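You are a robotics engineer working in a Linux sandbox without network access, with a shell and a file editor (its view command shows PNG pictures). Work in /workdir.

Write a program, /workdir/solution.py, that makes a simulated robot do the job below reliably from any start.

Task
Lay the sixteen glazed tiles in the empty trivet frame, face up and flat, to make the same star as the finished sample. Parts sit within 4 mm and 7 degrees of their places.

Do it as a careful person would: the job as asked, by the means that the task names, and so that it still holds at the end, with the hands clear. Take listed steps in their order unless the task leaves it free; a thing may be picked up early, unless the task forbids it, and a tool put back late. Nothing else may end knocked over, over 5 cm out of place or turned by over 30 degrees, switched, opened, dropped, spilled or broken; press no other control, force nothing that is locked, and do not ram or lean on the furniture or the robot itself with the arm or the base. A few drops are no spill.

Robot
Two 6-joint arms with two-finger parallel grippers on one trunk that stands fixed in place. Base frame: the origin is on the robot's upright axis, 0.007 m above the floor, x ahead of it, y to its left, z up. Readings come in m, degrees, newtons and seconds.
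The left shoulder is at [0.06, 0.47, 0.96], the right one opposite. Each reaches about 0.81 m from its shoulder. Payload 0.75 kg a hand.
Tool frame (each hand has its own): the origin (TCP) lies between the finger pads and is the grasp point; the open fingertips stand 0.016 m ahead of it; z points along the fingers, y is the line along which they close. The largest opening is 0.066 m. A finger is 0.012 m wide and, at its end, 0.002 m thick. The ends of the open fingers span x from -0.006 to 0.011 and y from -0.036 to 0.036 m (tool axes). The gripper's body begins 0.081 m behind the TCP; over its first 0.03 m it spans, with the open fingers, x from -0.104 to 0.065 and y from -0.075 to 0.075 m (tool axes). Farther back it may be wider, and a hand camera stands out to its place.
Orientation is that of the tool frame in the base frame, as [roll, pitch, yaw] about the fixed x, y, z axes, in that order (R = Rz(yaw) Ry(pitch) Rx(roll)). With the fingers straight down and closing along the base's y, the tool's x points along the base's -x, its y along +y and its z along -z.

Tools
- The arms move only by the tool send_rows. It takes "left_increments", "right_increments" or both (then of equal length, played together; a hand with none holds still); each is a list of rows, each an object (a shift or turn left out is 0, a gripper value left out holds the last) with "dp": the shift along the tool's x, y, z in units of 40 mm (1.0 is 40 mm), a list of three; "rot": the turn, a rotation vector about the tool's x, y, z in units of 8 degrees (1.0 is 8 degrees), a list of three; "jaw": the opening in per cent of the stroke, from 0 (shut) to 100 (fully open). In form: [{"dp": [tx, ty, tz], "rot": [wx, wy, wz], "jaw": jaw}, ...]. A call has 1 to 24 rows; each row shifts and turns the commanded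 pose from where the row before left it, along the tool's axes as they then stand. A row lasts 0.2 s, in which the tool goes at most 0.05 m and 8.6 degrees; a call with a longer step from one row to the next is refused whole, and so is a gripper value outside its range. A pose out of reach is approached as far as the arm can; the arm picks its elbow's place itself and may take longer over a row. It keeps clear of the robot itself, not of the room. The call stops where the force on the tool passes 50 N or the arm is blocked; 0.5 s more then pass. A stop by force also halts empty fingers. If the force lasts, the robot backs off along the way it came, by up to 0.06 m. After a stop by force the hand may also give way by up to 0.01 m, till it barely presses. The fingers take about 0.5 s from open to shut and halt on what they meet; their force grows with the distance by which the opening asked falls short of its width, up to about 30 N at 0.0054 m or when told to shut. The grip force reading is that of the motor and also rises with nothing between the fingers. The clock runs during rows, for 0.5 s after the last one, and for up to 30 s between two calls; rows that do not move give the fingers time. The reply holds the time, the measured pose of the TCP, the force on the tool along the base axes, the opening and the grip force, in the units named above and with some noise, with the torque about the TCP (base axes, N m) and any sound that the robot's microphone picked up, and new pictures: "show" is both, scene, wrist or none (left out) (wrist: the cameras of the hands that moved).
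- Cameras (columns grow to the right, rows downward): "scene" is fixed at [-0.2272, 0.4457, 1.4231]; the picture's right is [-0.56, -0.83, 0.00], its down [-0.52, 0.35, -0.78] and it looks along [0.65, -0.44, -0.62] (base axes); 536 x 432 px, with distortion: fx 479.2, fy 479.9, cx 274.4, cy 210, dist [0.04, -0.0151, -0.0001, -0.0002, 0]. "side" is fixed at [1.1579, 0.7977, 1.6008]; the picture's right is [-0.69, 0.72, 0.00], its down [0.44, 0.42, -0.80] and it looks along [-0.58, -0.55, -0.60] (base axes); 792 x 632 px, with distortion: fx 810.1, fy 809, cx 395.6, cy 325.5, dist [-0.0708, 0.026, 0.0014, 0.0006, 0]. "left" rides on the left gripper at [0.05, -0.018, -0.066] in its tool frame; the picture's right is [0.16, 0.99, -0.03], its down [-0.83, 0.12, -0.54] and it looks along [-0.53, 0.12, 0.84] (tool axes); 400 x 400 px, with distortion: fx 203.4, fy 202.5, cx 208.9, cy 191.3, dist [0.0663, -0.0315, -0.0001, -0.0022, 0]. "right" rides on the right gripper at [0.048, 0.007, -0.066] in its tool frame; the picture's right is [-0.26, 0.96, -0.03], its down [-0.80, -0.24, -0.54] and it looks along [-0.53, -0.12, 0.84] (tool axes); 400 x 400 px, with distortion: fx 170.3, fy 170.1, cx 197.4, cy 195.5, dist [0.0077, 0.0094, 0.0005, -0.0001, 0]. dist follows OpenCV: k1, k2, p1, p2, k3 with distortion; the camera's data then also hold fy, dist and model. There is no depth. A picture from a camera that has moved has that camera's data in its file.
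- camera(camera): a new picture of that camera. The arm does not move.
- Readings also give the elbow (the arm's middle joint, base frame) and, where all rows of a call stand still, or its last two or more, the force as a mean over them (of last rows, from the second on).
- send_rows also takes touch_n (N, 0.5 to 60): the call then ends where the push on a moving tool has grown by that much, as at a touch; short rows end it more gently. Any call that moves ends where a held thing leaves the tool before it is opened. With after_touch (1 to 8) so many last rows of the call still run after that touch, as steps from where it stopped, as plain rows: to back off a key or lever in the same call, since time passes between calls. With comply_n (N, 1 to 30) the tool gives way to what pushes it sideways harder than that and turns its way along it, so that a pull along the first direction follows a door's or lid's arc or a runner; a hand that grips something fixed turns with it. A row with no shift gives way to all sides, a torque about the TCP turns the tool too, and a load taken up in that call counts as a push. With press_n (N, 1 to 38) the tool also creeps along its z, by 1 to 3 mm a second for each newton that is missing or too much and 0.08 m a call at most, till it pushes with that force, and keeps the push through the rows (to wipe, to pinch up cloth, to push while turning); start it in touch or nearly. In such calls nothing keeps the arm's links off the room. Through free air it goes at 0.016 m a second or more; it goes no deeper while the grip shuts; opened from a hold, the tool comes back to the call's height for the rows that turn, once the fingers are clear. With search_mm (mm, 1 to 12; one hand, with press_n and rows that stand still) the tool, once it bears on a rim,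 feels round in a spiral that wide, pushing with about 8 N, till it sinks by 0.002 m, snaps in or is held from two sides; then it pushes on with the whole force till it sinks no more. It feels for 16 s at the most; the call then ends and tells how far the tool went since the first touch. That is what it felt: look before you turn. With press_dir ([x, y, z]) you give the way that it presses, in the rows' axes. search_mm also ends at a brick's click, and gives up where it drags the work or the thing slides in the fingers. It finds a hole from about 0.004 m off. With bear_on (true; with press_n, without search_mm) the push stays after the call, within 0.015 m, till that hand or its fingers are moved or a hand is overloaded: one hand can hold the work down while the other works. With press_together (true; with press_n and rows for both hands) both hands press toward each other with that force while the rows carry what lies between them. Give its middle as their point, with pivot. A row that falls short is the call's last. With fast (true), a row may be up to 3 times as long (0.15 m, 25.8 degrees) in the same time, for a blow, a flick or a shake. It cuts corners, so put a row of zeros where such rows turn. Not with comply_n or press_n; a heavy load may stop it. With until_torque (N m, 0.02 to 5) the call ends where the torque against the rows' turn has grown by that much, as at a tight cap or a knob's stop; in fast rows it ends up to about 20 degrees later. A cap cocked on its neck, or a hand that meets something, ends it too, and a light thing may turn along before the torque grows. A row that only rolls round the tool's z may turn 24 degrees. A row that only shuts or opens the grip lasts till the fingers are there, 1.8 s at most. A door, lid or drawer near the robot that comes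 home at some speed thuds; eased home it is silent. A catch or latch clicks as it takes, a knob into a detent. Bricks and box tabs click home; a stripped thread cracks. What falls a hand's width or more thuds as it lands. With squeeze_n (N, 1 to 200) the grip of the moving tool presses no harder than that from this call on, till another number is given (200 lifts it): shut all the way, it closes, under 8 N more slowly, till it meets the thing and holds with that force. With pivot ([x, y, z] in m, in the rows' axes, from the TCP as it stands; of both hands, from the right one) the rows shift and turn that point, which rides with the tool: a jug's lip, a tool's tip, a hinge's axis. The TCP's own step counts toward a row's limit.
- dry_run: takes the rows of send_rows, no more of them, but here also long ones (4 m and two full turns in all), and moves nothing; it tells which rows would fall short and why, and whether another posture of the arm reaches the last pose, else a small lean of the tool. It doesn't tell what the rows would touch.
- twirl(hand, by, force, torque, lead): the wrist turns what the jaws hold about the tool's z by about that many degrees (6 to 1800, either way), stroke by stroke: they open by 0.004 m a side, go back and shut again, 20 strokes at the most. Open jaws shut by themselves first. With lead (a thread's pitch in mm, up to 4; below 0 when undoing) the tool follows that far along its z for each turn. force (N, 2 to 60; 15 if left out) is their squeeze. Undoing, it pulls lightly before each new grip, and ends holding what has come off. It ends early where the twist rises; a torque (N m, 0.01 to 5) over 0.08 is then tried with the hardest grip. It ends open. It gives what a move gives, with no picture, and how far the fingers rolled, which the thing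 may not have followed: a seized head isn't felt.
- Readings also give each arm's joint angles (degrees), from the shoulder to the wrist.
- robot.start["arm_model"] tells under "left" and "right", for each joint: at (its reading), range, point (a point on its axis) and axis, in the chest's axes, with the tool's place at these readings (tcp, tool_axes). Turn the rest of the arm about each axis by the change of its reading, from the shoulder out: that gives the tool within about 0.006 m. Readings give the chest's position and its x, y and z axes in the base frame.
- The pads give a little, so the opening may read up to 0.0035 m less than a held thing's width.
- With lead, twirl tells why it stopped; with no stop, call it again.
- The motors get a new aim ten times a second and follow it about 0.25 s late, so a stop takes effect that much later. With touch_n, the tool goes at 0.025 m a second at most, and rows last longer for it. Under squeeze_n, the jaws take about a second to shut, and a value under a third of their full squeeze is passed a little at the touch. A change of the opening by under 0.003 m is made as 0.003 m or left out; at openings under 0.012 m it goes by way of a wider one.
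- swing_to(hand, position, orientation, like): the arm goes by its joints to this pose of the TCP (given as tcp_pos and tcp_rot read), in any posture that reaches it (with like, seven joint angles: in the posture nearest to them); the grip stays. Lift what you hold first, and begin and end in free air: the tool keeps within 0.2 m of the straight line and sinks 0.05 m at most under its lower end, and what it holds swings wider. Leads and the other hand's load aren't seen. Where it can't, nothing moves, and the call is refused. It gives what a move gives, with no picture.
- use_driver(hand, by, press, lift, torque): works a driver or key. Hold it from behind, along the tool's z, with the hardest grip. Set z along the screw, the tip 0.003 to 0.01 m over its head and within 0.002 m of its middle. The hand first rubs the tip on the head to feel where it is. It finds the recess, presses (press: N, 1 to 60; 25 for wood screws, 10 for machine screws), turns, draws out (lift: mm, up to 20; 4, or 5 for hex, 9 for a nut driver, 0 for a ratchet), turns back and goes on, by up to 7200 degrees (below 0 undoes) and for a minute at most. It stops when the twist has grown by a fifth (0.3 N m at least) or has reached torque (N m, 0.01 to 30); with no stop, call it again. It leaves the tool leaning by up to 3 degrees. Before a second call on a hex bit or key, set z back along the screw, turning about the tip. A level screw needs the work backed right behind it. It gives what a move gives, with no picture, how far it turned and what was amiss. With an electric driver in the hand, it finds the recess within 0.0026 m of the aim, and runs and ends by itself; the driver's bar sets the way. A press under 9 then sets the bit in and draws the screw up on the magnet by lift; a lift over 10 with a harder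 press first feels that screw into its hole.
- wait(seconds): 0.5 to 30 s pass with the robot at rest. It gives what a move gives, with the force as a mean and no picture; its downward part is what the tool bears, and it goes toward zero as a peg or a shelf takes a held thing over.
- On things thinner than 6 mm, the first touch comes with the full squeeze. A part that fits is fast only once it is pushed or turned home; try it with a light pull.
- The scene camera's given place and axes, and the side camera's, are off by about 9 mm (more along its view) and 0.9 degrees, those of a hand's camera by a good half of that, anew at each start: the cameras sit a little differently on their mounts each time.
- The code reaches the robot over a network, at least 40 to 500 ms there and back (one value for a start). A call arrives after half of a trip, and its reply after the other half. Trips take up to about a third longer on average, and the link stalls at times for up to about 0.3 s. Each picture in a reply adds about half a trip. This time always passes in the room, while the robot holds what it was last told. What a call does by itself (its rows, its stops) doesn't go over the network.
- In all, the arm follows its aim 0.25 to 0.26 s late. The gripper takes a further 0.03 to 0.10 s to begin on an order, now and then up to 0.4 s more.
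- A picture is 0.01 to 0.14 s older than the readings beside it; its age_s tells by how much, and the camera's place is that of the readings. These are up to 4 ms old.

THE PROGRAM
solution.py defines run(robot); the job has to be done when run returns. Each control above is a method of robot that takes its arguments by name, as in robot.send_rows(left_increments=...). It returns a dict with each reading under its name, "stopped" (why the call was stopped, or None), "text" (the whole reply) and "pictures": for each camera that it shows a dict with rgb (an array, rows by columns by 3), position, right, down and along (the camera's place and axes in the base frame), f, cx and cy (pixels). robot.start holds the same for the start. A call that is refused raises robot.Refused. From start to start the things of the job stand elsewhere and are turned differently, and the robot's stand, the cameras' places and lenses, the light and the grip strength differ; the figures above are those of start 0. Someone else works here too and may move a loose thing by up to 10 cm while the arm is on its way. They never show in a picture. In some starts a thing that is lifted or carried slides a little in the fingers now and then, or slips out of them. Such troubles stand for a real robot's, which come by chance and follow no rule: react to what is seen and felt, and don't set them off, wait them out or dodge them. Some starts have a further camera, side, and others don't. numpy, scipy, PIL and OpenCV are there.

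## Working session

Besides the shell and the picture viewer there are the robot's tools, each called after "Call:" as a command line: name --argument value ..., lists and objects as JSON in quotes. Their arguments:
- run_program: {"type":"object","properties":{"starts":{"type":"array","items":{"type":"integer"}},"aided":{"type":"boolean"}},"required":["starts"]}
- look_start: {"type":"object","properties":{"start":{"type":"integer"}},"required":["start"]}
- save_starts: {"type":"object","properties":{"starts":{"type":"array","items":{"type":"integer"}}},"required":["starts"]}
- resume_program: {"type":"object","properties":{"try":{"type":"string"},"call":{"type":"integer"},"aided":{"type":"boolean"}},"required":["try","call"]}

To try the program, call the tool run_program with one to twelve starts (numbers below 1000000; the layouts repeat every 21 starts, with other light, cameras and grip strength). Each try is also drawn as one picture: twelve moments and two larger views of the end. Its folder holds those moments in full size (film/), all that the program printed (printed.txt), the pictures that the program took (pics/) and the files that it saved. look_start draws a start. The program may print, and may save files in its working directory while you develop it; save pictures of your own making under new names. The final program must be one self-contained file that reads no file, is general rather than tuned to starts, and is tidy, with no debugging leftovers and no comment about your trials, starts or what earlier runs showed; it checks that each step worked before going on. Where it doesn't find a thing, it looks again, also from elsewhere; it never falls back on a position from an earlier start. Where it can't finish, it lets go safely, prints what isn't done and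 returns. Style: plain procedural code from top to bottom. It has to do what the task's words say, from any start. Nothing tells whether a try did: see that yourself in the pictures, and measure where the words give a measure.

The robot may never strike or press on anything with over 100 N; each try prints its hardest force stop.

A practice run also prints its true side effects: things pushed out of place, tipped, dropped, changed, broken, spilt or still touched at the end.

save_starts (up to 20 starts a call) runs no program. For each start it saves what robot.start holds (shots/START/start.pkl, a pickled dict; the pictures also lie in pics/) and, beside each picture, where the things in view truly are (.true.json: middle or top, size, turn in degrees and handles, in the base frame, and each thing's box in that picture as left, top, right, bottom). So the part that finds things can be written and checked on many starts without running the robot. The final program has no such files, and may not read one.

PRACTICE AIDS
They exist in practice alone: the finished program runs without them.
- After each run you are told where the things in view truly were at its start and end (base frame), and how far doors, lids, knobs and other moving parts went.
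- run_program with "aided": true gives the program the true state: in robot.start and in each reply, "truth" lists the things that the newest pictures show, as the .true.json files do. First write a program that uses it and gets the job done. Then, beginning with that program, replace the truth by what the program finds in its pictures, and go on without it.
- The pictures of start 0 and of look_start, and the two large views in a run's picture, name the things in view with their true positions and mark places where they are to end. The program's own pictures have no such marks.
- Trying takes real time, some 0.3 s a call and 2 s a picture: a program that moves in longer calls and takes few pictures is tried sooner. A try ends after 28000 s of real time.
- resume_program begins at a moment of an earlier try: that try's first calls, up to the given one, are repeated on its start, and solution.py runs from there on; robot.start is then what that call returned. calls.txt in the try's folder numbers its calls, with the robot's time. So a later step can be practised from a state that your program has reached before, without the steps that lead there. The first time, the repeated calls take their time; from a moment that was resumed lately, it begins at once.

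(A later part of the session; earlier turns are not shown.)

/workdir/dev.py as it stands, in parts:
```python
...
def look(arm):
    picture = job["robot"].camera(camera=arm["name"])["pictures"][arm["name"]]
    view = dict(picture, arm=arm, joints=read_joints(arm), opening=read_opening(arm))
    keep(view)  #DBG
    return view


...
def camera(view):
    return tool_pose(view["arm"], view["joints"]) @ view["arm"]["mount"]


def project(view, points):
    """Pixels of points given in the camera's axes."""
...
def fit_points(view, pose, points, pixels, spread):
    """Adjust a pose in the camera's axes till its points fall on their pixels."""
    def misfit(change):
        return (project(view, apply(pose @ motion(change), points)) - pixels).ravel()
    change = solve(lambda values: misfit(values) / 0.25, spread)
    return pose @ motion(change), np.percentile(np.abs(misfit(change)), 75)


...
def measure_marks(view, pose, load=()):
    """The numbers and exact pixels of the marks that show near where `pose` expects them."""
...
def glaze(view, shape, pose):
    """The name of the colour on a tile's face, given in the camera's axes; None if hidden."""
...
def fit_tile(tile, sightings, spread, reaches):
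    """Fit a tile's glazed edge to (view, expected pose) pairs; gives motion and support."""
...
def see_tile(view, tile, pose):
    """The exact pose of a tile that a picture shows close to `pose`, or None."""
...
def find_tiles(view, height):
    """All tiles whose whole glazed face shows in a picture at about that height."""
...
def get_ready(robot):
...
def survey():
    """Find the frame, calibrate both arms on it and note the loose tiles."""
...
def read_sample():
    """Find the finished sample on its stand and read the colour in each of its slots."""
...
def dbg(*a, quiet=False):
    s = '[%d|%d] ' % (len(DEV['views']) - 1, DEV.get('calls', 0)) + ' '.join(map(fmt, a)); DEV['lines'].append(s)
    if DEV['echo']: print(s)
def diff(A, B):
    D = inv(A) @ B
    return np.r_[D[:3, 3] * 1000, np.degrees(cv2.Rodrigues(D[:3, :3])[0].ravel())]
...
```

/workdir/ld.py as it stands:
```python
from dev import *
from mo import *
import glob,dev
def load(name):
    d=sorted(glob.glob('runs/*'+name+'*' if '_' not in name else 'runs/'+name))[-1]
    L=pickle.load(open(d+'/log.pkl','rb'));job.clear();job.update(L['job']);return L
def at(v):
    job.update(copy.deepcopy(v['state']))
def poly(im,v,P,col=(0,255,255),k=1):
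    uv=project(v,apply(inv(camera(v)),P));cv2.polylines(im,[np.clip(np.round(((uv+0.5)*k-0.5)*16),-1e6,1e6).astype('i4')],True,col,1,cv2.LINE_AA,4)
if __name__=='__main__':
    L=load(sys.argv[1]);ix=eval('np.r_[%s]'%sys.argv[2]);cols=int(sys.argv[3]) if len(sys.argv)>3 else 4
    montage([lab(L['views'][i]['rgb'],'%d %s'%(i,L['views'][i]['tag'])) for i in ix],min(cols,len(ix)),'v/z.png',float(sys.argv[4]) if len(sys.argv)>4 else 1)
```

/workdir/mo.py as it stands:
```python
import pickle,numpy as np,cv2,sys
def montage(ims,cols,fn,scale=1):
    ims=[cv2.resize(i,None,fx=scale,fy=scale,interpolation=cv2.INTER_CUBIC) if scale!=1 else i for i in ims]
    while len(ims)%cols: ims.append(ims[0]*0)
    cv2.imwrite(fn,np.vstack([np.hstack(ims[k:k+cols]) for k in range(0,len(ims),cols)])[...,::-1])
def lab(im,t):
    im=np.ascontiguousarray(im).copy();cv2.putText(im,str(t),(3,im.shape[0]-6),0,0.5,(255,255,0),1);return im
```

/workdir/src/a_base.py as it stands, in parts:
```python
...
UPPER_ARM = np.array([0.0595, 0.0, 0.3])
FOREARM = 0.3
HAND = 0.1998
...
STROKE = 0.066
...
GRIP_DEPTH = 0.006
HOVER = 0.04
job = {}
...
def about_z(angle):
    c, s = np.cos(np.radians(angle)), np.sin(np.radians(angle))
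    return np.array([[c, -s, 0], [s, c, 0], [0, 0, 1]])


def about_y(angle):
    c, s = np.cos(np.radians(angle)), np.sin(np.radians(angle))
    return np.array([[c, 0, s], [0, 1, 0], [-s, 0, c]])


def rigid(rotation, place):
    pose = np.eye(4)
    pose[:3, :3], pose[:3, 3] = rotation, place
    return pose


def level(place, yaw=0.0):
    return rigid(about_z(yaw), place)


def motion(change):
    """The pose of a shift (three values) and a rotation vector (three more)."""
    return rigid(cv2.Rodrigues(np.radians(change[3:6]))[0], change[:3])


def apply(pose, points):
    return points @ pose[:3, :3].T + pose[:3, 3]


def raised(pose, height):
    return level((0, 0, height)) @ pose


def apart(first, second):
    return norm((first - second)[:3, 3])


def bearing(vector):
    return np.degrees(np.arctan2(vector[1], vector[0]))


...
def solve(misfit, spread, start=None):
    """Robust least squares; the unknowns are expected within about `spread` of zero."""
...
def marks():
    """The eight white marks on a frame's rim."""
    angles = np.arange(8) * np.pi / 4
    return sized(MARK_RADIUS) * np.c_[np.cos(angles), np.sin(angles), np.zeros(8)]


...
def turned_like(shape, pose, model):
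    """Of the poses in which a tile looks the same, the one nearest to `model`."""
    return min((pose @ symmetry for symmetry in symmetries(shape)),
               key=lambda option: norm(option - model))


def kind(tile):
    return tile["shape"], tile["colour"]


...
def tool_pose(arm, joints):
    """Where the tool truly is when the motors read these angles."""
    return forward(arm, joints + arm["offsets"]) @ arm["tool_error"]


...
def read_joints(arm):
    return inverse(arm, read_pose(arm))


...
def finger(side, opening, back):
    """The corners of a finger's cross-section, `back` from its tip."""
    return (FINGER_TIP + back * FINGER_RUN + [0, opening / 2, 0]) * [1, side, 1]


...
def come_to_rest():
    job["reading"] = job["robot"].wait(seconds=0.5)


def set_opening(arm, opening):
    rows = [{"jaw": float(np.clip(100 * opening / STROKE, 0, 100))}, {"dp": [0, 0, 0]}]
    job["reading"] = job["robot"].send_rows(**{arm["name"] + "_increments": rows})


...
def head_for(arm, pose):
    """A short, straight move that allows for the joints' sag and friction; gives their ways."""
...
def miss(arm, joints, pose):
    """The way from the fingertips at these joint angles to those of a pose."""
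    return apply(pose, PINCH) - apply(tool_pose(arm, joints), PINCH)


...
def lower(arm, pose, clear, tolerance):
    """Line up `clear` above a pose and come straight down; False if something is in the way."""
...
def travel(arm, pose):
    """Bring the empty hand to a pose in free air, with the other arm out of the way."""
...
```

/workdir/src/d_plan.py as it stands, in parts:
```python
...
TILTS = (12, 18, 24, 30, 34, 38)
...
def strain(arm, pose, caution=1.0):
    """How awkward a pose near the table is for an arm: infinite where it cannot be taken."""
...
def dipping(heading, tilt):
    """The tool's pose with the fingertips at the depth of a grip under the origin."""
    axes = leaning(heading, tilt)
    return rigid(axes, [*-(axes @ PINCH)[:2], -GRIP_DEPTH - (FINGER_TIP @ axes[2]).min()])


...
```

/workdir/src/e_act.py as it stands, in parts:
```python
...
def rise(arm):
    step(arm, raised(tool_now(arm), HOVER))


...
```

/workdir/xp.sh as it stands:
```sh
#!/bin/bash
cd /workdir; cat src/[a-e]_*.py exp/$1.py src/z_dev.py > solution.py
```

View /workdir/v/z.png

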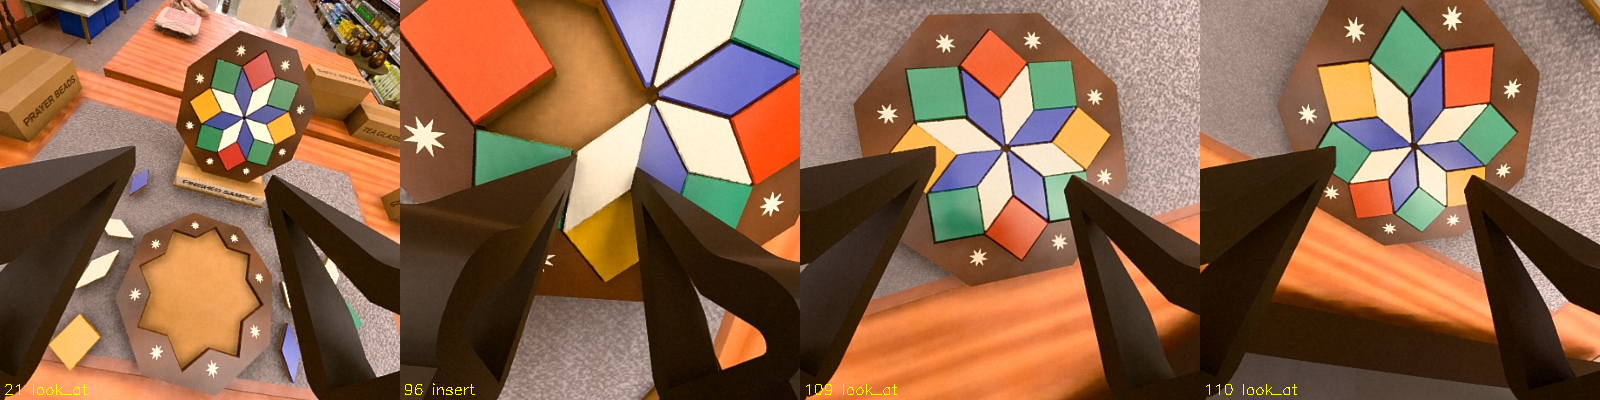

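```bash
cd /workdir && grep -A12 "not there" runs/015_start7/dbg.txt | cut -c1-150; cat > exp/e9.py <<'E'
def run(robot):
    get_ready(robot);survey();read_sample()
    far=lambda t:min(norm((t['pose'][:3,3]-a['shoulder'])[:2]) for a in job['arms'])
    print(len(job['loose']),np.sort([far(t)*1000 for t in job['loose']])[-5:])
    for tile,press in zip(sorted(job['loose'],key=far)[::-1],(.003,.006,.0045)):
        arm=min(job['arms'],key=lambda a:norm(tile['pose'][:3,3]-a['shoulder']))
        u=(tile['pose'][:3,3]-arm['shoulder'])*[1,1,0];u/=norm(u)
        c=[(strain(arm,P),P) for P in [level(tile['pose'][:3,3]-.004*u)@raised(dipping(bearing(u)+h,t),GRIP_DEPTH) for h in (-20,-9,9,20) for t in TILTS]]
        c,P=min(c,key=lambda x:x[0])
        if c==np.inf: print('no',far(tile));continue
        travel(arm,raised(P,HOVER));p0=see_tile(look(arm),tile,tile['pose']);set_opening(arm,0)
        lower(arm,raised(P,.001),0,.002)
        for s in np.linspace(0,.024,5):
            head_for(arm,level(-s*u)@raised(P,-press));come_to_rest()
            m=-miss(arm,read_joints(arm),P);dbg('drag',s*1000,m@u*1000,m[2]*1000,job['reading'][arm['name']+'_contact_force'])
        rise(arm);set_opening(arm,STROKE)
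        T=find_tiles(look(arm),tile['pose'][2,3]);t=min(T,key=lambda t:apart(t['pose'],tile['pose']),default=None)
        if p0 is None: p0=tile['pose']
        if t: print(kind(tile),'%.3f'%far(tile),press,'finger %.1f'%(m@u*1000),'tile %.1f'%((t['pose']-p0)[:3,3]@u*1000),diff(p0,turned_like(tile['shape'],t['pose'],p0))[5])
E
./xp.sh e9
```

```text
[34|264]   not there 0.24
[34|264] TRACK ('square', 'green') [ 0.4  -0.26  0.77]
[37|282]   laid 
[37|282]   frame 1 0.00 [-0.29  0.    0.   -0.    0.   -0.  ]
[37|282]   laid 
[37|282]   frame 3 0.07 [-0.01 -0.12  0.51 -0.07 -0.08 -0.02]
[37|282]   laid 
[37|282]   stray 47 [(np.float64(1.0), 3, np.float64(14.2)), (np.float64(1.0), 2, np.float64(13.3)), (np.float64(1.0), 3, np.float64(14.2)), (np.float
[37|282] MOVE right ('square', 'green') slot 13 cost 0.32 tilt 18.00
[38|293]   tile [0.32 0.15 0.07 0.14 0.18 0.06] 1.00 0.00 0.26
[38|301]   lowered [0.46 0.43 0.31] 0
[38|302]   shut 41.50 42.70 28.20
[39|306]   held 0 [ 0.23  0.23 -0.03  0.49  2.79 -0.12] 1.00 -0.04 0.17
```

Call:
run_program --starts '[13,12,5]' --aided true

```text
start 13: the program ran to its end; ended at 197 s after 194 calls; force stops 0; side effects: none; picture: runs/016_start13/film.png
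truly, at the start (base frame, m): empty trivet frame middle [0.473, -0.064, 0.753], turned -59.0 degrees; green square tile middle [0.52, -0.254, 0.751], turned 124.0 degrees; red square tile middle [0.496, 0.232, 0.751], turned 129.0 degrees; green square tile middle [0.441, -0.297, 0.751], turned 64.0 degrees; yellow square tile middle [0.677, 0.227, 0.751], turned -153.0 degrees; green square tile middle [0.616, 0.218, 0.751], turned -30.0 degrees; red square tile middle [0.328, -0.276, 0.751], turned -15.0 degrees; green square tile middle [0.414, 0.134, 0.751], turned -49.0 degrees; yellow square tile middle [0.608, -0.268, 0.751], turned 83.0 degrees; blue diamond tile middle [0.501, 0.154, 0.751], turned -104.0 degrees; white diamond tile middle [0.578, 0.114, 0.751], turned -166.0 degrees; blue diamond tile middle [0.685, 0.125, 0.751], turned -122.0 degrees; white diamond tile middle [0.426, -0.214, 0.751], turned -4.0 degrees; blue diamond tile middle [0.579, -0.319, 0.751], turned -87.0 degrees; white diamond tile middle [0.418, 0.241, 0.751], turned -130.0 degrees; blue diamond tile middle [0.495, -0.337, 0.751], turned 43.0 degrees
truly, at the end (base frame, m): empty trivet frame middle [0.473, -0.064, 0.753], turned -59.0 degrees; green square tile middle [0.52, -0.254, 0.751], turned 124.0 degrees; red square tile middle [0.496, 0.232, 0.751], turned 129.0 degrees; green square tile middle [0.441, -0.297, 0.751], turned 64.0 degrees; yellow square tile middle [0.66, 0.235, 0.751], turned -153.0 degrees; green square tile middle [0.616, 0.218, 0.751], turned -30.0 degrees; red square tile middle [0.328, -0.276, 0.751], turned -15.0 degrees; green square tile middle [0.414, 0.134, 0.751], turned -49.0 degrees; yellow square tile middle [0.608, -0.268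, 0.751], turned 83.0 degrees; blue diamond tile middle [0.501, 0.154, 0.751], turned -104.0 degrees; white diamond tile middle [0.564, 0.124, 0.751], turned -167.0 degrees; blue diamond tile middle [0.681, 0.127, 0.751], turned -122.0 degrees; white diamond tile middle [0.426, -0.214, 0.751], turned -4.0 degrees; blue diamond tile middle [0.579, -0.319, 0.751], turned -87.0 degrees; white diamond tile middle [0.418, 0.241, 0.751], turned -130.0 degrees; blue diamond tile middle [0.495, -0.337, 0.751], turned 43.0 degrees
16 [585.58 606.41 624.69 658.83 708.83]
('diamond', 'blue') 0.709 0.003 finger -23.6 tile -5.1 0.08341430467065576
('square', 'yellow') 0.659 0.006 finger -22.1 tile -18.8 0.0369546783333277
('diamond', 'white') 0.625 0.0045 finger -22.1 tile -17.0 -1.3913884676450574
real 185 s, cpu 9 s, 28 views

start 12: the program ran to its end; ended at 202 s after 204 calls; force stops 0; side effects: none; picture: runs/016_start12/film.png
truly, at the start (base frame, m): empty trivet frame middle [0.544, -0.035, 0.766], turned -79.0 degrees; green square tile middle [0.716, 0.17, 0.764], turned -10.0 degrees; red square tile middle [0.652, 0.194, 0.764], turned 169.0 degrees; green square tile middle [0.546, 0.206, 0.764], turned -153.0 degrees; yellow square tile middle [0.46, 0.149, 0.764], turned -152.0 degrees; green square tile middle [0.623, -0.25, 0.764], turned -118.0 degrees; red square tile middle [0.471, -0.275, 0.764], turned 75.0 degrees; green square tile middle [0.571, -0.21, 0.764], turned -161.0 degrees; yellow square tile middle [0.368, -0.269, 0.764], turned -79.0 degrees; blue diamond tile middle [0.462, 0.225, 0.764], turned 171.0 degrees; white diamond tile middle [0.601, 0.112, 0.764], turned -159.0 degrees; blue diamond tile middle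 [0.682, 0.108, 0.764], turned 138.0 degrees; white diamond tile middle [0.529, 0.146, 0.764], turned -9.0 degrees; blue diamond tile middle [0.383, -0.177, 0.764], turned -104.0 degrees; white diamond tile middle [0.483, -0.199, 0.764], turned 66.0 degrees; blue diamond tile middle [0.53, -0.328, 0.764], turned 168.0 degrees
truly, at the end (base frame, m): empty trivet frame middle [0.544, -0.035, 0.766], turned -79.0 degrees; green square tile middle [0.699, 0.176, 0.764], turned -9.0 degrees; red square tile middle [0.636, 0.201, 0.764], turned 169.0 degrees; green square tile middle [0.546, 0.206, 0.764], turned -153.0 degrees; yellow square tile middle [0.46, 0.149, 0.764], turned -152.0 degrees; green square tile middle [0.623, -0.25, 0.764], turned -118.0 degrees; red square tile middle [0.471, -0.275, 0.764], turned 75.0 degrees; green square tile middle [0.571, -0.21, 0.764], turned -161.0 degrees; yellow square tile middle [0.368, -0.269, 0.764], turned -79.0 degrees; blue diamond tile middle [0.462, 0.225, 0.764], turned 171.0 degrees; white diamond tile middle [0.601, 0.112, 0.764], turned -159.0 degrees; blue diamond tile middle [0.663, 0.119, 0.764], turned 138.0 degrees; white diamond tile middle [0.529, 0.146, 0.764], turned -9.0 degrees; blue diamond tile middle [0.383, -0.177, 0.764], turned -104.0 degrees; white diamond tile middle [0.483, -0.199, 0.764], turned 66.0 degrees; blue diamond tile middle [0.53, -0.328, 0.764], turned 168.0 degrees
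16 [612.01 653.47 658.57 724.47 725.11]
('square', 'green') 0.725 0.003 finger -22.1 tile -19.2 -0.1597699183216149
('diamond', 'blue') 0.724 0.006 finger -21.2 tile -22.1 -0.12819639531202734
('square', 'red') 0.659 0.0045 finger -20.4 tile -17.0 -0.2772460500028811
real 193 s, cpu 9 s, 28 views

start 5: the program ran to its end; ended at 203 s after 194 calls; force stops 0; side effects: none; picture: runs/016_start5/film.png
truly, at the start (base frame, m): empty trivet frame middle [0.49, -0.063, 0.752], turned -68.0 degrees; green square tile middle [0.506, -0.24, 0.75], turned 155.0 degrees; red square tile middle [0.682, 0.164, 0.75], turned 160.0 degrees; green square tile middle [0.448, 0.115, 0.75], turned 55.0 degrees; yellow square tile middle [0.6, -0.274, 0.75], turned -168.0 degrees; green square tile middle [0.411, -0.299, 0.75], turned 102.0 degrees; red square tile middle [0.533, 0.197, 0.75], turned -114.0 degrees; green square tile middle [0.341, -0.309, 0.75], turned -97.0 degrees; yellow square tile middle [0.61, 0.161, 0.75], turned -132.0 degrees; blue diamond tile middle [0.464, 0.221, 0.75], turned 68.0 degrees; white diamond tile middle [0.469, -0.327, 0.75], turned 6.0 degrees; blue diamond tile middle [0.673, 0.092, 0.75], turned 154.0 degrees; white diamond tile middle [0.45, -0.232, 0.75], turned 81.0 degrees; blue diamond tile middle [0.555, -0.335, 0.75], turned -128.0 degrees; white diamond tile middle [0.53, 0.12, 0.75], turned -99.0 degrees; blue diamond tile middle [0.589, 0.09, 0.75], turned -130.0 degrees
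truly, at the end (base frame, m): empty trivet frame middle [0.49, -0.063, 0.752], turned -68.0 degrees; green square tile middle [0.506, -0.24, 0.75], turned 155.0 degrees; red square tile middle [0.664, 0.172, 0.75], turned 160.0 degrees; green square tile middle [0.448, 0.115, 0.75], turned 55.0 degrees; yellow square tile middle [0.6, -0.274, 0.75], turned -168.0 degrees; green square tile middle [0.411, -0.299, 0.75], turned 102.0 degrees; red square tile middle [0.533, 0.197, 0.75], turned -114.0 degrees; green square tile middle [0.341, -0.309, 0.75], turned -97.0 degrees; yellow square tile middle [0.61, 0.161, 0.75], turned -132.0 degrees; blue diamond tile middle [0.464, 0.221, 0.75], turned 68.0 degrees; white diamond tile middle [0.469, -0.327, 0.75], turned 6.0 degrees; blue diamond tile middle [0.657, 0.103, 0.75], turned 154.0 degrees; white diamond tile middle [0.45, -0.232, 0.75], turned 81.0 degrees; blue diamond tile middle [0.555, -0.335, 0.75], turned -128.0 degrees; white diamond tile middle [0.53, 0.12, 0.75], turned -99.0 degrees; blue diamond tile middle [0.569, 0.104, 0.75], turned -131.0 degrees
17 [582.99 625.47 646.94 688.96 715.47]
('diamond', 'blue') 0.715 0.003 finger -22.2 tile -19.4 -0.1959561113678694
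('square', 'red') 0.689 0.006 finger -19.6 tile -19.8 0.48484684192236815
('diamond', 'blue') 0.647 0.0045 finger -21.1 tile -23.8 -0.5910741340641035
real 197 s, cpu 11 s, 28 views
```

```bash
cd /workdir && grep -h "drag" runs/016*/dbg.txt | cut -c1-100;  grep -h "calib\|mount" runs/01[678]*/dbg.txt | cut -c1-220
```

```text
[22|132] drag 0.00 0.87 1.29 [-6.6, 3.4, 4.2]
[22|135] drag 6.00 -4.68 1.17 [8.4, -4.2, -1.3]
[22|137] drag 12.00 -10.21 1.31 [8.6, -4.2, -0.6]
[22|139] drag 18.00 -16.46 1.34 [3.5, -1.1, -1.3]
[22|141] drag 24.00 -22.12 1.29 [7.2, -3.6, -0.7]
[24|162] drag 0.00 2.82 0.41 [1.7, -1.0, 5.1]
[24|165] drag 6.00 -2.93 0.76 [8.2, -4.9, -0.7]
[24|167] drag 12.00 -9.53 0.71 [9.2, -4.5, -0.8]
[24|169] drag 18.00 -15.37 0.88 [7.6, -4.8, -0.4]
[24|171] drag 24.00 -21.19 0.69 [7.7, -4.7, -1.2]
[26|190] drag 0.00 3.07 0.64 [0.6, -0.2, 9.9]
[26|193] drag 6.00 -3.06 0.78 [6.9, -3.8, -0.4]
[26|195] drag 12.00 -9.11 0.93 [6.8, -2.5, -0.7]
[26|197] drag 18.00 -15.30 0.92 [7.0, -3.7, 0.0]
[26|199] drag 24.00 -20.41 0.76 [5.2, -2.6, -1.4]
[22|124] drag 0.00 0.71 -1.88 [2.5, -1.2, 3.0]
[22|127] drag 6.00 -5.04 -1.47 [7.6, -5.0, -0.9]
[22|129] drag 12.00 -11.89 -2.78 [7.7, -3.9, -3.6]
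[22|131] drag 18.00 -17.89 -3.84 [6.8, -4.3, -2.4]
[22|133] drag 24.00 -23.59 -2.60 [7.6, -4.4, -3.3]
[24|155] drag 0.00 1.88 -2.22 [-1.8, 1.4, 3.6]
[24|158] drag 6.00 -3.02 -2.15 [6.7, -3.0, -0.8]
[24|160] drag 12.00 -9.79 -2.04 [7.2, -2.8, -1.5]
[24|162] drag 18.00 -16.08 -2.09 [7.0, -2.1, -1.2]
[24|164] drag 24.00 -22.07 -1.96 [5.6, -2.7, -1.3]
[26|181] drag 0.00 1.98 -1.49 [-3.1, 2.1, 3.7]
[26|184] drag 6.00 -3.94 -1.05 [5.6, -5.1, -0.1]
[26|186] drag 12.00 -9.52 -1.00 [5.4, -3.5, -0.6]
[26|188] drag 18.00 -16.49 -0.98 [5.8, -3.6, -0.9]
[26|190] drag 24.00 -22.05 -1.03 [5.4, -4.5, -1.7]
[22|128] drag 0.00 0.92 0.94 [-6.9, 4.4, 4.2]
[22|131] drag 6.00 -3.96 1.32 [8.3, -4.7, -1.6]
[22|133] drag 12.00 -9.94 1.28 [7.6, -4.0, -1.3]
[22|135] drag 18.00 -16.06 1.47 [8.1, -5.0, -1.8]
[22|137] drag 24.00 -22.19 1.42 [7.1, -3.1, -1.8]
[24|154] drag 0.00 4.12 1.24 [3.6, -1.5, 8.5]
[24|157] drag 6.00 -2.18 1.84 [8.1, -3.9, 0.8]
[24|159] drag 12.00 -8.40 1.59 [7.5, -3.3, 0.2]
[24|161] drag 18.00 -14.15 1.83 [7.1, -3.6, 0.3]
[24|163] drag 24.00 -19.58 1.73 [6.2, -3.5, 0.7]
[26|180] drag 0.00 4.10 0.64 [2.2, -2.2, 9.3]
[26|183] drag 6.00 -3.15 1.08 [5.8, -4.0, -0.9]
[26|185] drag 12.00 -9.36 1.16 [4.2, -3.5, -0.6]
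[26|187] drag 18.00 -14.55 1.17 [5.1, -4.8, -0.1]
[26|189] drag 24.00 -21.07 1.09 [5.4, -3.4, -0.5]
[10|52] mount left [3.01 0.71 4.09] 1.00 -0.45 0.16
[20|103] mount right [-0.59  0.56  3.97] 1.00 -0.26 0.12
[20|103] calib [550.3  -34.   774.94] -1.38 [-1.74 -0.08 -0.38  4.28 -0.11  2.64 -1.11 -0.36 -0.13 -0.31  0.03 -0.03] [ 0.11  0.51 -0.83  0.09 -1.46  1.78 -0.75  0.16 -0.52  0.03 -0.25  0.02] 8:0.18 6:0.23 7:0.20 7:0.20 
[10|53] mount left [  3.66   1.05 -14.13] 1.00 -0.08 0.12
[20|98] mount right [-4.98 -0.88  3.35] 1.00 -0.27 0.12
[20|98] calib [472.71 -60.26 761.99] -1.15 [ 0.3   0.33  0.08 -2.16  0.43  0.71 -0.8   0.13 -0.68  0.16  0.01 -0.01] [-0.72  0.08 -0.35  3.12 -0.03 -0.2  -1.15  0.13 -0.5   0.04  0.03 -0.  ] 8:0.18 6:0.26 7:0.21 7:0.17 6
[10|52] mount left [-1.93 -0.6  -4.2 ] 1.00 0.13 0.11
[20|103] mount right [-0.31  4.82  2.71] 1.00 -0.31 0.12
[20|103] calib [492.91 -56.97 760.33] 2.55 [-2.2   0.14 -0.52  3.51  2.72 -2.71 -0.28 -0.13 -1.22 -0.03 -0.07  0.03] [-0.5   0.36 -0.51  3.32 -1.61 -1.39 -1.34  0.65 -0.17  0.13  0.04 -0.01] 8:0.15 6:0.42 6:0.26 6:0.20 5
```

```bash
cd /workdir && cat > t28.py <<'E'
from ld import *
import json
ims=[]
for s in (13,12,5):
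    L=load('016_start%d'%s);V=L['views'];th=json.load(open(glob.glob(f'shots/{s}/pics/*side.true.json')[0]))['things']
    print(s,'scale',job['scale']*100,th[0]['size'],th[1]['size'],th[9]['size'])
    T=np.array([t['centre'][:2] for t in th[1:]])
    for t in job['loose']:
        d=norm(T-t['pose'][:2,3],axis=1);arm=job['arms'][int(t['pose'][1,3]<job['frame'][1,3])]
        S=[(v,t['pose']) for v in V[:22] if v['arm'] is arm and glaze(v,t['shape'],inv(camera(v))@t['pose'])]
        if d.min()>.012: print('  extra',kind(t),t['pose'][:3,3],t['misfit'],t['support'])
        if S and arm['side']==1:
            ch,su=fit_tile(t,S,(.004,.004,.005,.3,.3,3),(5,3,1.5));P=t['pose']@ch
            print('  ',kind(t),len(S),'r %.3f'%norm((P[:3,3]-arm['shoulder'])[:2]),(P[:2,3]-T[d.argmin()])*1000,ch[:3,3]*1000,'%.2f %.2f %.2f'%(su,job['swell'],job['rms']))
    v=V[3];im=cv2.resize(v['rgb'],None,fx=2,fy=2,interpolation=cv2.INTER_CUBIC)
    for sd in (1,-1):
        for k in range(4): poly(im,v,apply(tool_pose(v['arm'],v['joints']),np.array([finger(sd,v['opening'],b)[k] for b in (0,.015,.03,.045)])),k=2)
    if s!=5: ims.append(im[200:650])
montage(ims,2,'v/z.png',1)
E
python3 t28.py
```

```text
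13 scale 98.84896025220903 [0.246, 0.246, 0.018] [0.056, 0.056, 0.014] [0.068, 0.03, 0.014]
   ('diamond', 'blue') 3 r 0.709 [-2.09  5.39] [ 0.64 -0.61 -1.91] 1.00 0.24 0.22
   ('square', 'yellow') 2 r 0.659 [-2.28  4.74] [ 0.67 -0.02 -1.49] 0.99 0.91 0.37
   ('square', 'green') 4 r 0.607 [-1.82  4.61] [ 0.94 -0.4  -2.91] 1.00 0.03 0.35
   ('square', 'red') 5 r 0.493 [-1.81  4.38] [ 2.14  1.24 -2.49] 0.99 0.25 0.38
   ('diamond', 'white') 8 r 0.625 [-0.89  4.97] [ 1.6   0.95 -2.  ] 1.00 0.37 0.21
   ('square', 'green') 9 r 0.484 [-2.29  4.22] [ 1.24  1.97 -1.89] 1.00 0.25 0.35
   ('diamond', 'blue') 8 r 0.539 [-1.22  3.85] [ 2.18  0.   -1.38] 1.00 0.32 0.32
   ('diamond', 'white') 6 r 0.421 [-1.93  4.05] [ 2.29  1.61 -1.7 ] 1.00 0.44 0.18
  extra ('diamond', 'white') [ 0.36 -0.18  0.76] 0.07144871456622404 1.0
12 scale 98.62212011226742 [0.246, 0.246, 0.018] [0.056, 0.056, 0.014] [0.069, 0.03, 0.014]
   ('square', 'green') 2 r 0.725 [4.91 2.18] [0.19 0.15 0.59] 1.00 0.27 0.21
   ('square', 'green') 8 r 0.557 [5.02 0.74] [0.74 2.9  0.17] 0.95 0.17 0.36
   ('diamond', 'blue') 6 r 0.724 [5.85 1.81] [ 0.8  -0.74  0.11] 1.00 0.40 0.25
   ('square', 'red') 7 r 0.657 [4.97 2.15] [ 1.11 -2.97 -0.4 ] 0.92 0.67 0.32
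   ('diamond', 'white') 7 r 0.574 [5.11 0.28] [ 1.12 -0.83 -0.23] 1.00 0.59 0.17
   ('square', 'yellow') 7 r 0.517 [5.37 0.64] [ 2.88  0.89 -1.89] 0.52 1.22 0.45
   ('diamond', 'white') 8 r 0.653 [5.44 0.84] [-0.2   0.67  0.07] 1.00 0.53 0.19
   ('diamond', 'blue') 7 r 0.475 [ 5.07 -0.07] [ 1.61 -1.74 -0.03] 1.00 0.23 0.36
  extra ('diamond', 'white') [ 0.62 -0.33  0.77] 0.28843144020106015 1.0
5 scale 102.55330847844863 [0.256, 0.256, 0.018] [0.059, 0.059, 0.014] [0.071, 0.031, 0.014]
   ('square', 'red') 3 r 0.689 [-0.51  9.03] [ 3.4  -0.2   0.37] 0.94 0.57 0.30
  extra ('square', 'yellow') [ 0.29 -0.34  0.76] 0.32968861517557135 0.7341772151898734
   ('square', 'yellow') 7 r 0.626 [-1.08  7.7 ] [4.27 0.29 0.84] 0.75 1.11 0.48
   ('diamond', 'white') 8 r 0.583 [0.36 5.99] [0.42 0.06 0.18] 1.00 0.37 0.30
   ('square', 'red') 7 r 0.542 [-1.67  6.14] [ 0.75 -2.55  0.71] 0.99 0.51 0.36
   ('diamond', 'blue') 4 r 0.715 [-0.03  9.1 ] [-0.12 -1.67  2.38] 0.97 0.62 0.31
   ('diamond', 'blue') 8 r 0.647 [-0.1   7.34] [1.42 0.04 0.77] 0.96 0.58 0.45
   ('diamond', 'blue') 7 r 0.471 [-1.19  5.48] [1.74 0.9  1.01] 0.89 0.43 0.43
   ('square', 'green') 10 r 0.522 [-0.16  5.38] [0.41 1.26 0.32] 1.00 0.20 0.30
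  extra ('diamond', 'white') [ 0.37 -0.19  0.76] 0.12893184587880957 1.0
```

View /workdir/v/z.png

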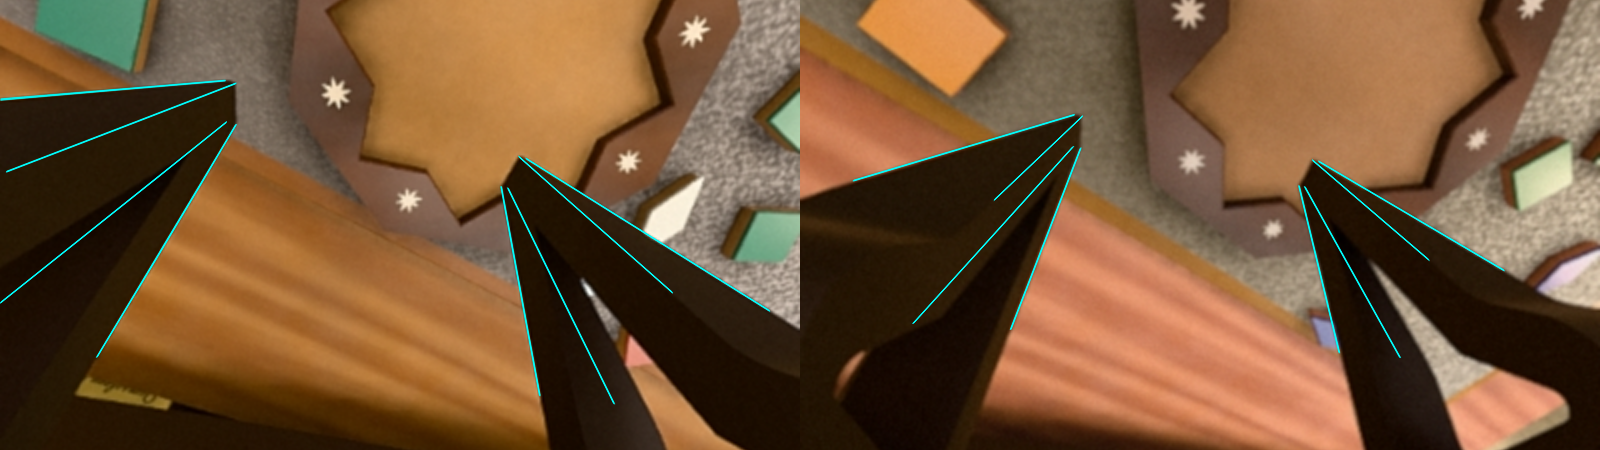

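```bash
cd /workdir && cat > t29.py <<'E'
from ld import *
import json
for s in ('016_start13','016_start12','016_start5','015_start7'):
    L=load(s);V=L['views'];at(V[21]);F=job['frame'];job['loose']=V[21]['state']['loose']
    th=json.load(open(glob.glob(f'shots/{s[9:]}/pics/*side.true.json')[0]))['things']
    print(s,th[0]['foot_top_z'],th[1]['foot_top_z'],L['start'].get('chest axes'))
    D=[]
    for v in V[1:21]:
        pose=inv(camera(v))@F;n,px=measure_marks(v,pose)
        if len(n)<4: D.append([np.nan]*6);continue
        pose,e=fit_points(v,pose,marks()[n],px,[.01]*3+[2]*3);P=camera(v)@pose;D.append(np.r_[(P-F)[:3,3]*1000,np.degrees(P[:2,2]),0])
    D=np.array(D);print(' z',D[:,2].round(1));print(' tilt',np.nanmedian(D[:10,3:5],0),np.nanmedian(D[10:,3:5],0))
    for arm in job['arms']:
        o=[]
        for t in job['loose']:
            S=[(v,t['pose']) for v in V[:21] if v['arm'] is arm and glaze(v,t['shape'],inv(camera(v))@t['pose'])]
            if len(S)>2:
                ch,su=fit_tile(t,S,(.004,.004,.005,.3,.3,3),(5,3,1.5))
                if su>.9: o.append(np.r_[(t['pose']-F)[:2,3]*100,ch[2,3]*1000])
        o=np.array(o);c=np.linalg.lstsq(np.c_[o[:,:2]/10,np.ones(len(o))],o[:,2],rcond=None)[0];print(' ',arm['name'],len(o),'plane mm/dm',c)
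E
python3 t29.py
```

```text
016_start13 [0.744, 0.762] [0.744, 0.758] [[1.0, 0.0, 0.0], [0.0, 1.0, 0.0], [0.0, 0.0, 1.0]]
 z [-0.1  0.4  0.1  0.3 -0.1  0.3  0.1 -0.4 -0.1  nan -0.1  0.1 -0.  -0.4  0.3  0.1 -0.1 -0.  -0.6  nan]
 tilt [0.46 0.28] [-0.05  0.19]
  left 12 plane mm/dm [-0.66 -0.84  0.36]
  right 8 plane mm/dm [ 0.1  -0.59 -0.76]
016_start12 [0.757, 0.775] [0.757, 0.771] [[1.0, -0.0002, 0.0], [0.0002, 1.0, 0.0], [0.0, 0.0, 1.0]]
 z [ 0.  -0.2  0.   0.5  0.  -0.   0.1  0.4 -0.1  nan  0.2  0.  -0.2  0.1  0.1  nan  0.2  0.5  0.1  nan]
 tilt [-0.11 -0.22] [0.02 0.14]
  left 13 plane mm/dm [ 0.03  0.13 -0.37]
  right 11 plane mm/dm [ 0.49 -0.52 -1.23]
016_start5 [0.743, 0.761] [0.743, 0.757] [[1.0, -0.0002, 0.0], [0.0002, 1.0, 0.0], [0.0, 0.0, 1.0]]
 z [ 0.1 -0.1  0.2  0.5 -0.2 -0.5  0.1 -0.   0.3  nan  0.3  0.1 -0.2  0.2  0.   0.  -0.   0.4  0.2  0.2]
 tilt [-0.03 -0.37] [0.15 0.09]
  left 11 plane mm/dm [ 0.47  0.54 -0.65]
  right 14 plane mm/dm [-0.33 -0.03 -0.48]
015_start7 [0.757, 0.776] [0.757, 0.772] [[1.0, -0.0001, 0.0], [0.0001, 1.0, 0.0], [0.0, 0.0, 1.0]]
 z [ 0.1  0.1 -0.1  0.4 -0.2 -0.1 -0.1 -0.1  0.5  nan  0.2  0.1  0.1  0.3 -0.   0.1  0.2  0.2  0.2  nan]
 tilt [ 0.04 -0.1 ] [-0.24  0.35]
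  left 11 plane mm/dm [ 0.18  0.05 -0.94]
  right 9 plane mm/dm [ 0.18 -0.6  -0.34]
```

```bash
cd /workdir && cat > t30.py <<'E'
from ld import *
Rx=lambda a:cv2.Rodrigues(np.radians([a,0.,0.]))[0]
names='q0 q1 q2 q3 q4 q5 tx ty tz rx ry rz bx by roll g1 g2 g4 f l1 l2 tw1 tw2 tw4 k0 k1 k2 k3 k4 k5 cx cy'.split()
base=[2,1,1,3,3,3,.0007,.0007,.0007,.3,.3,.3]
ext=dict(bx=.5,by=.5,roll=1,g1=1,g2=1,g4=1,f=.01,l1=.003,l2=.003,tw1=.5,tw2=.5,tw4=.5,k0=.01,k1=.01,k2=.01,k3=.01,k4=.01,k5=.01,cx=2,cy=2)
def fk(arm,q,p):
    P=dict(zip(names,p));u,f=np.radians([q[1]+11,q[1]+q[2]]);s=arm['side']
    q=q+p[:6]+p[24:30]*(q-[45,30,70,0,70,0])+[0,P['g1']*(.75*np.sin(u)+.4*np.sin(f)),P['g2']*np.sin(f),0,P['g4']*np.sin(f+np.radians(q[4])),0]
    up=Rx(P['bx'])@about_y(P['by'])@about_z(-s*q[0])@Rx(P['tw1'])@about_y(q[1])@about_z(P['roll']);lo=up@Rx(P['tw2'])@about_y(q[2])
    t=lo@about_z(-s*q[3])@Rx(P['tw4'])@about_y(q[4])@about_z(-s*q[5])
    return rigid(t,arm['shoulder']+up@(UPPER_ARM+[0,0,P['l1']])+(FOREARM+P['l2'])*lo[:,2]+HAND*t[:,2])@motion(p[6:12])
sets=['','bx by','roll','g1 g2 g4','f','l1 l2','tw1','tw2','tw4','k0 k1 k2 k3 k4 k5','cx cy','f cx cy','f cx cy bx by']
R={}
for s in ('016_start13','016_start12','016_start5','015_start7'):
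    L=load(s);V=L['views'];at(V[21]);F=job['frame'];M=marks()
    for arm in job['arms']:
        S=[(v,*measure_marks(v,inv(camera(v))@F)) for v in V[1:21] if v['arm'] is arm];S=[x for x in S if x[1]]
        for st in sets:
            ix=list(range(12))+[names.index(n) for n in st.split()];sp=base+[ext[n] for n in st.split()]+[.02,.02,.02,3,.02]
            def err(x):
                p=np.zeros(len(names));p[ix]=x[:-5];G=F@level(x[-5:-2],x[-2])
                return np.concatenate([(project(dict(v,f=v['f']*(1+p[18]),fy=v['fy']*(1+p[18]),cx=v['cx']+p[30],cy=v['cy']+p[31]),apply(inv(fk(arm,v['joints'],p)@arm['mount'])@G,M[n]*(1+x[-1])))-px).ravel() for v,n,px in S])
            x=solve(lambda x:err(x)/.3,sp);R.setdefault(st,[]).append((np.sqrt(np.mean(err(x)**2)),x[12:-5]))
for st in sets: print('%-18s'%st,np.array([r[0] for r in R[st]]),*[r[1]*(100 if st[:1] in 'kl' or st=='f' else 1) for r in R[st][:3]])
E
OMP_NUM_THREADS=1 python3 t30.py
```

```text
                   [0.23 0.13 0.16 0.16 0.19 0.12 0.13 0.21] [] [] []
bx by              [0.12 0.13 0.12 0.15 0.16 0.12 0.13 0.16] [ 0.38 -0.42] [0.08 0.07] [-0.28  0.1 ]
roll               [0.22 0.13 0.15 0.16 0.16 0.12 0.12 0.21] [-0.02] [-0.] [-0.05]
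g1 g2 g4           [0.21 0.12 0.14 0.15 0.16 0.1  0.13 0.17] [ 0.16 -0.61 -0.15] [0.03 0.12 0.19] [-0.08  0.65  0.12]
f                  [0.22 0.13 0.15 0.16 0.19 0.12 0.13 0.21] [0.51] [-0.16] [0.08]
l1 l2              [0.23 0.13 0.15 0.16 0.19 0.12 0.13 0.21] [0.06 0.07] [0.16 0.13] [0.06 0.01]
tw1                [0.22 0.13 0.14 0.14 0.15 0.12 0.13 0.19] [0.14] [0.06] [-0.12]
tw2                [0.22 0.13 0.16 0.15 0.18 0.12 0.13 0.21] [-0.05] [0.02] [-0.]
tw4                [0.22 0.13 0.16 0.15 0.16 0.12 0.12 0.21] [0.03] [-0.03] [-0.01]
k0 k1 k2 k3 k4 k5  [0.21 0.12 0.14 0.14 0.15 0.1  0.13 0.18] [-0.18  0.29  0.32 -0.14  0.1   0.02] [ 0.07  0.06 -0.13  0.05 -0.09  0.01] [ 0.22 -0.19 -0.26 -0.02 -0.12 -0.03]
cx cy              [0.18 0.12 0.15 0.12 0.19 0.12 0.12 0.18] [-0.72 -0.83] [-0.73 -0.09] [ 0.23 -0.17]
f cx cy            [0.18 0.12 0.15 0.12 0.19 0.12 0.12 0.19] [ 0.   -0.66 -0.74] [-0.   -0.71 -0.11] [ 0.    0.25 -0.14]
f cx cy bx by      [0.1  0.11 0.11 0.12 0.16 0.11 0.11 0.15] [ 0.   -0.4  -0.44  0.31 -0.39] [-0.   -0.67 -0.16 -0.04  0.11] [ 0.    0.02 -0.28 -0.32  0.08]
```

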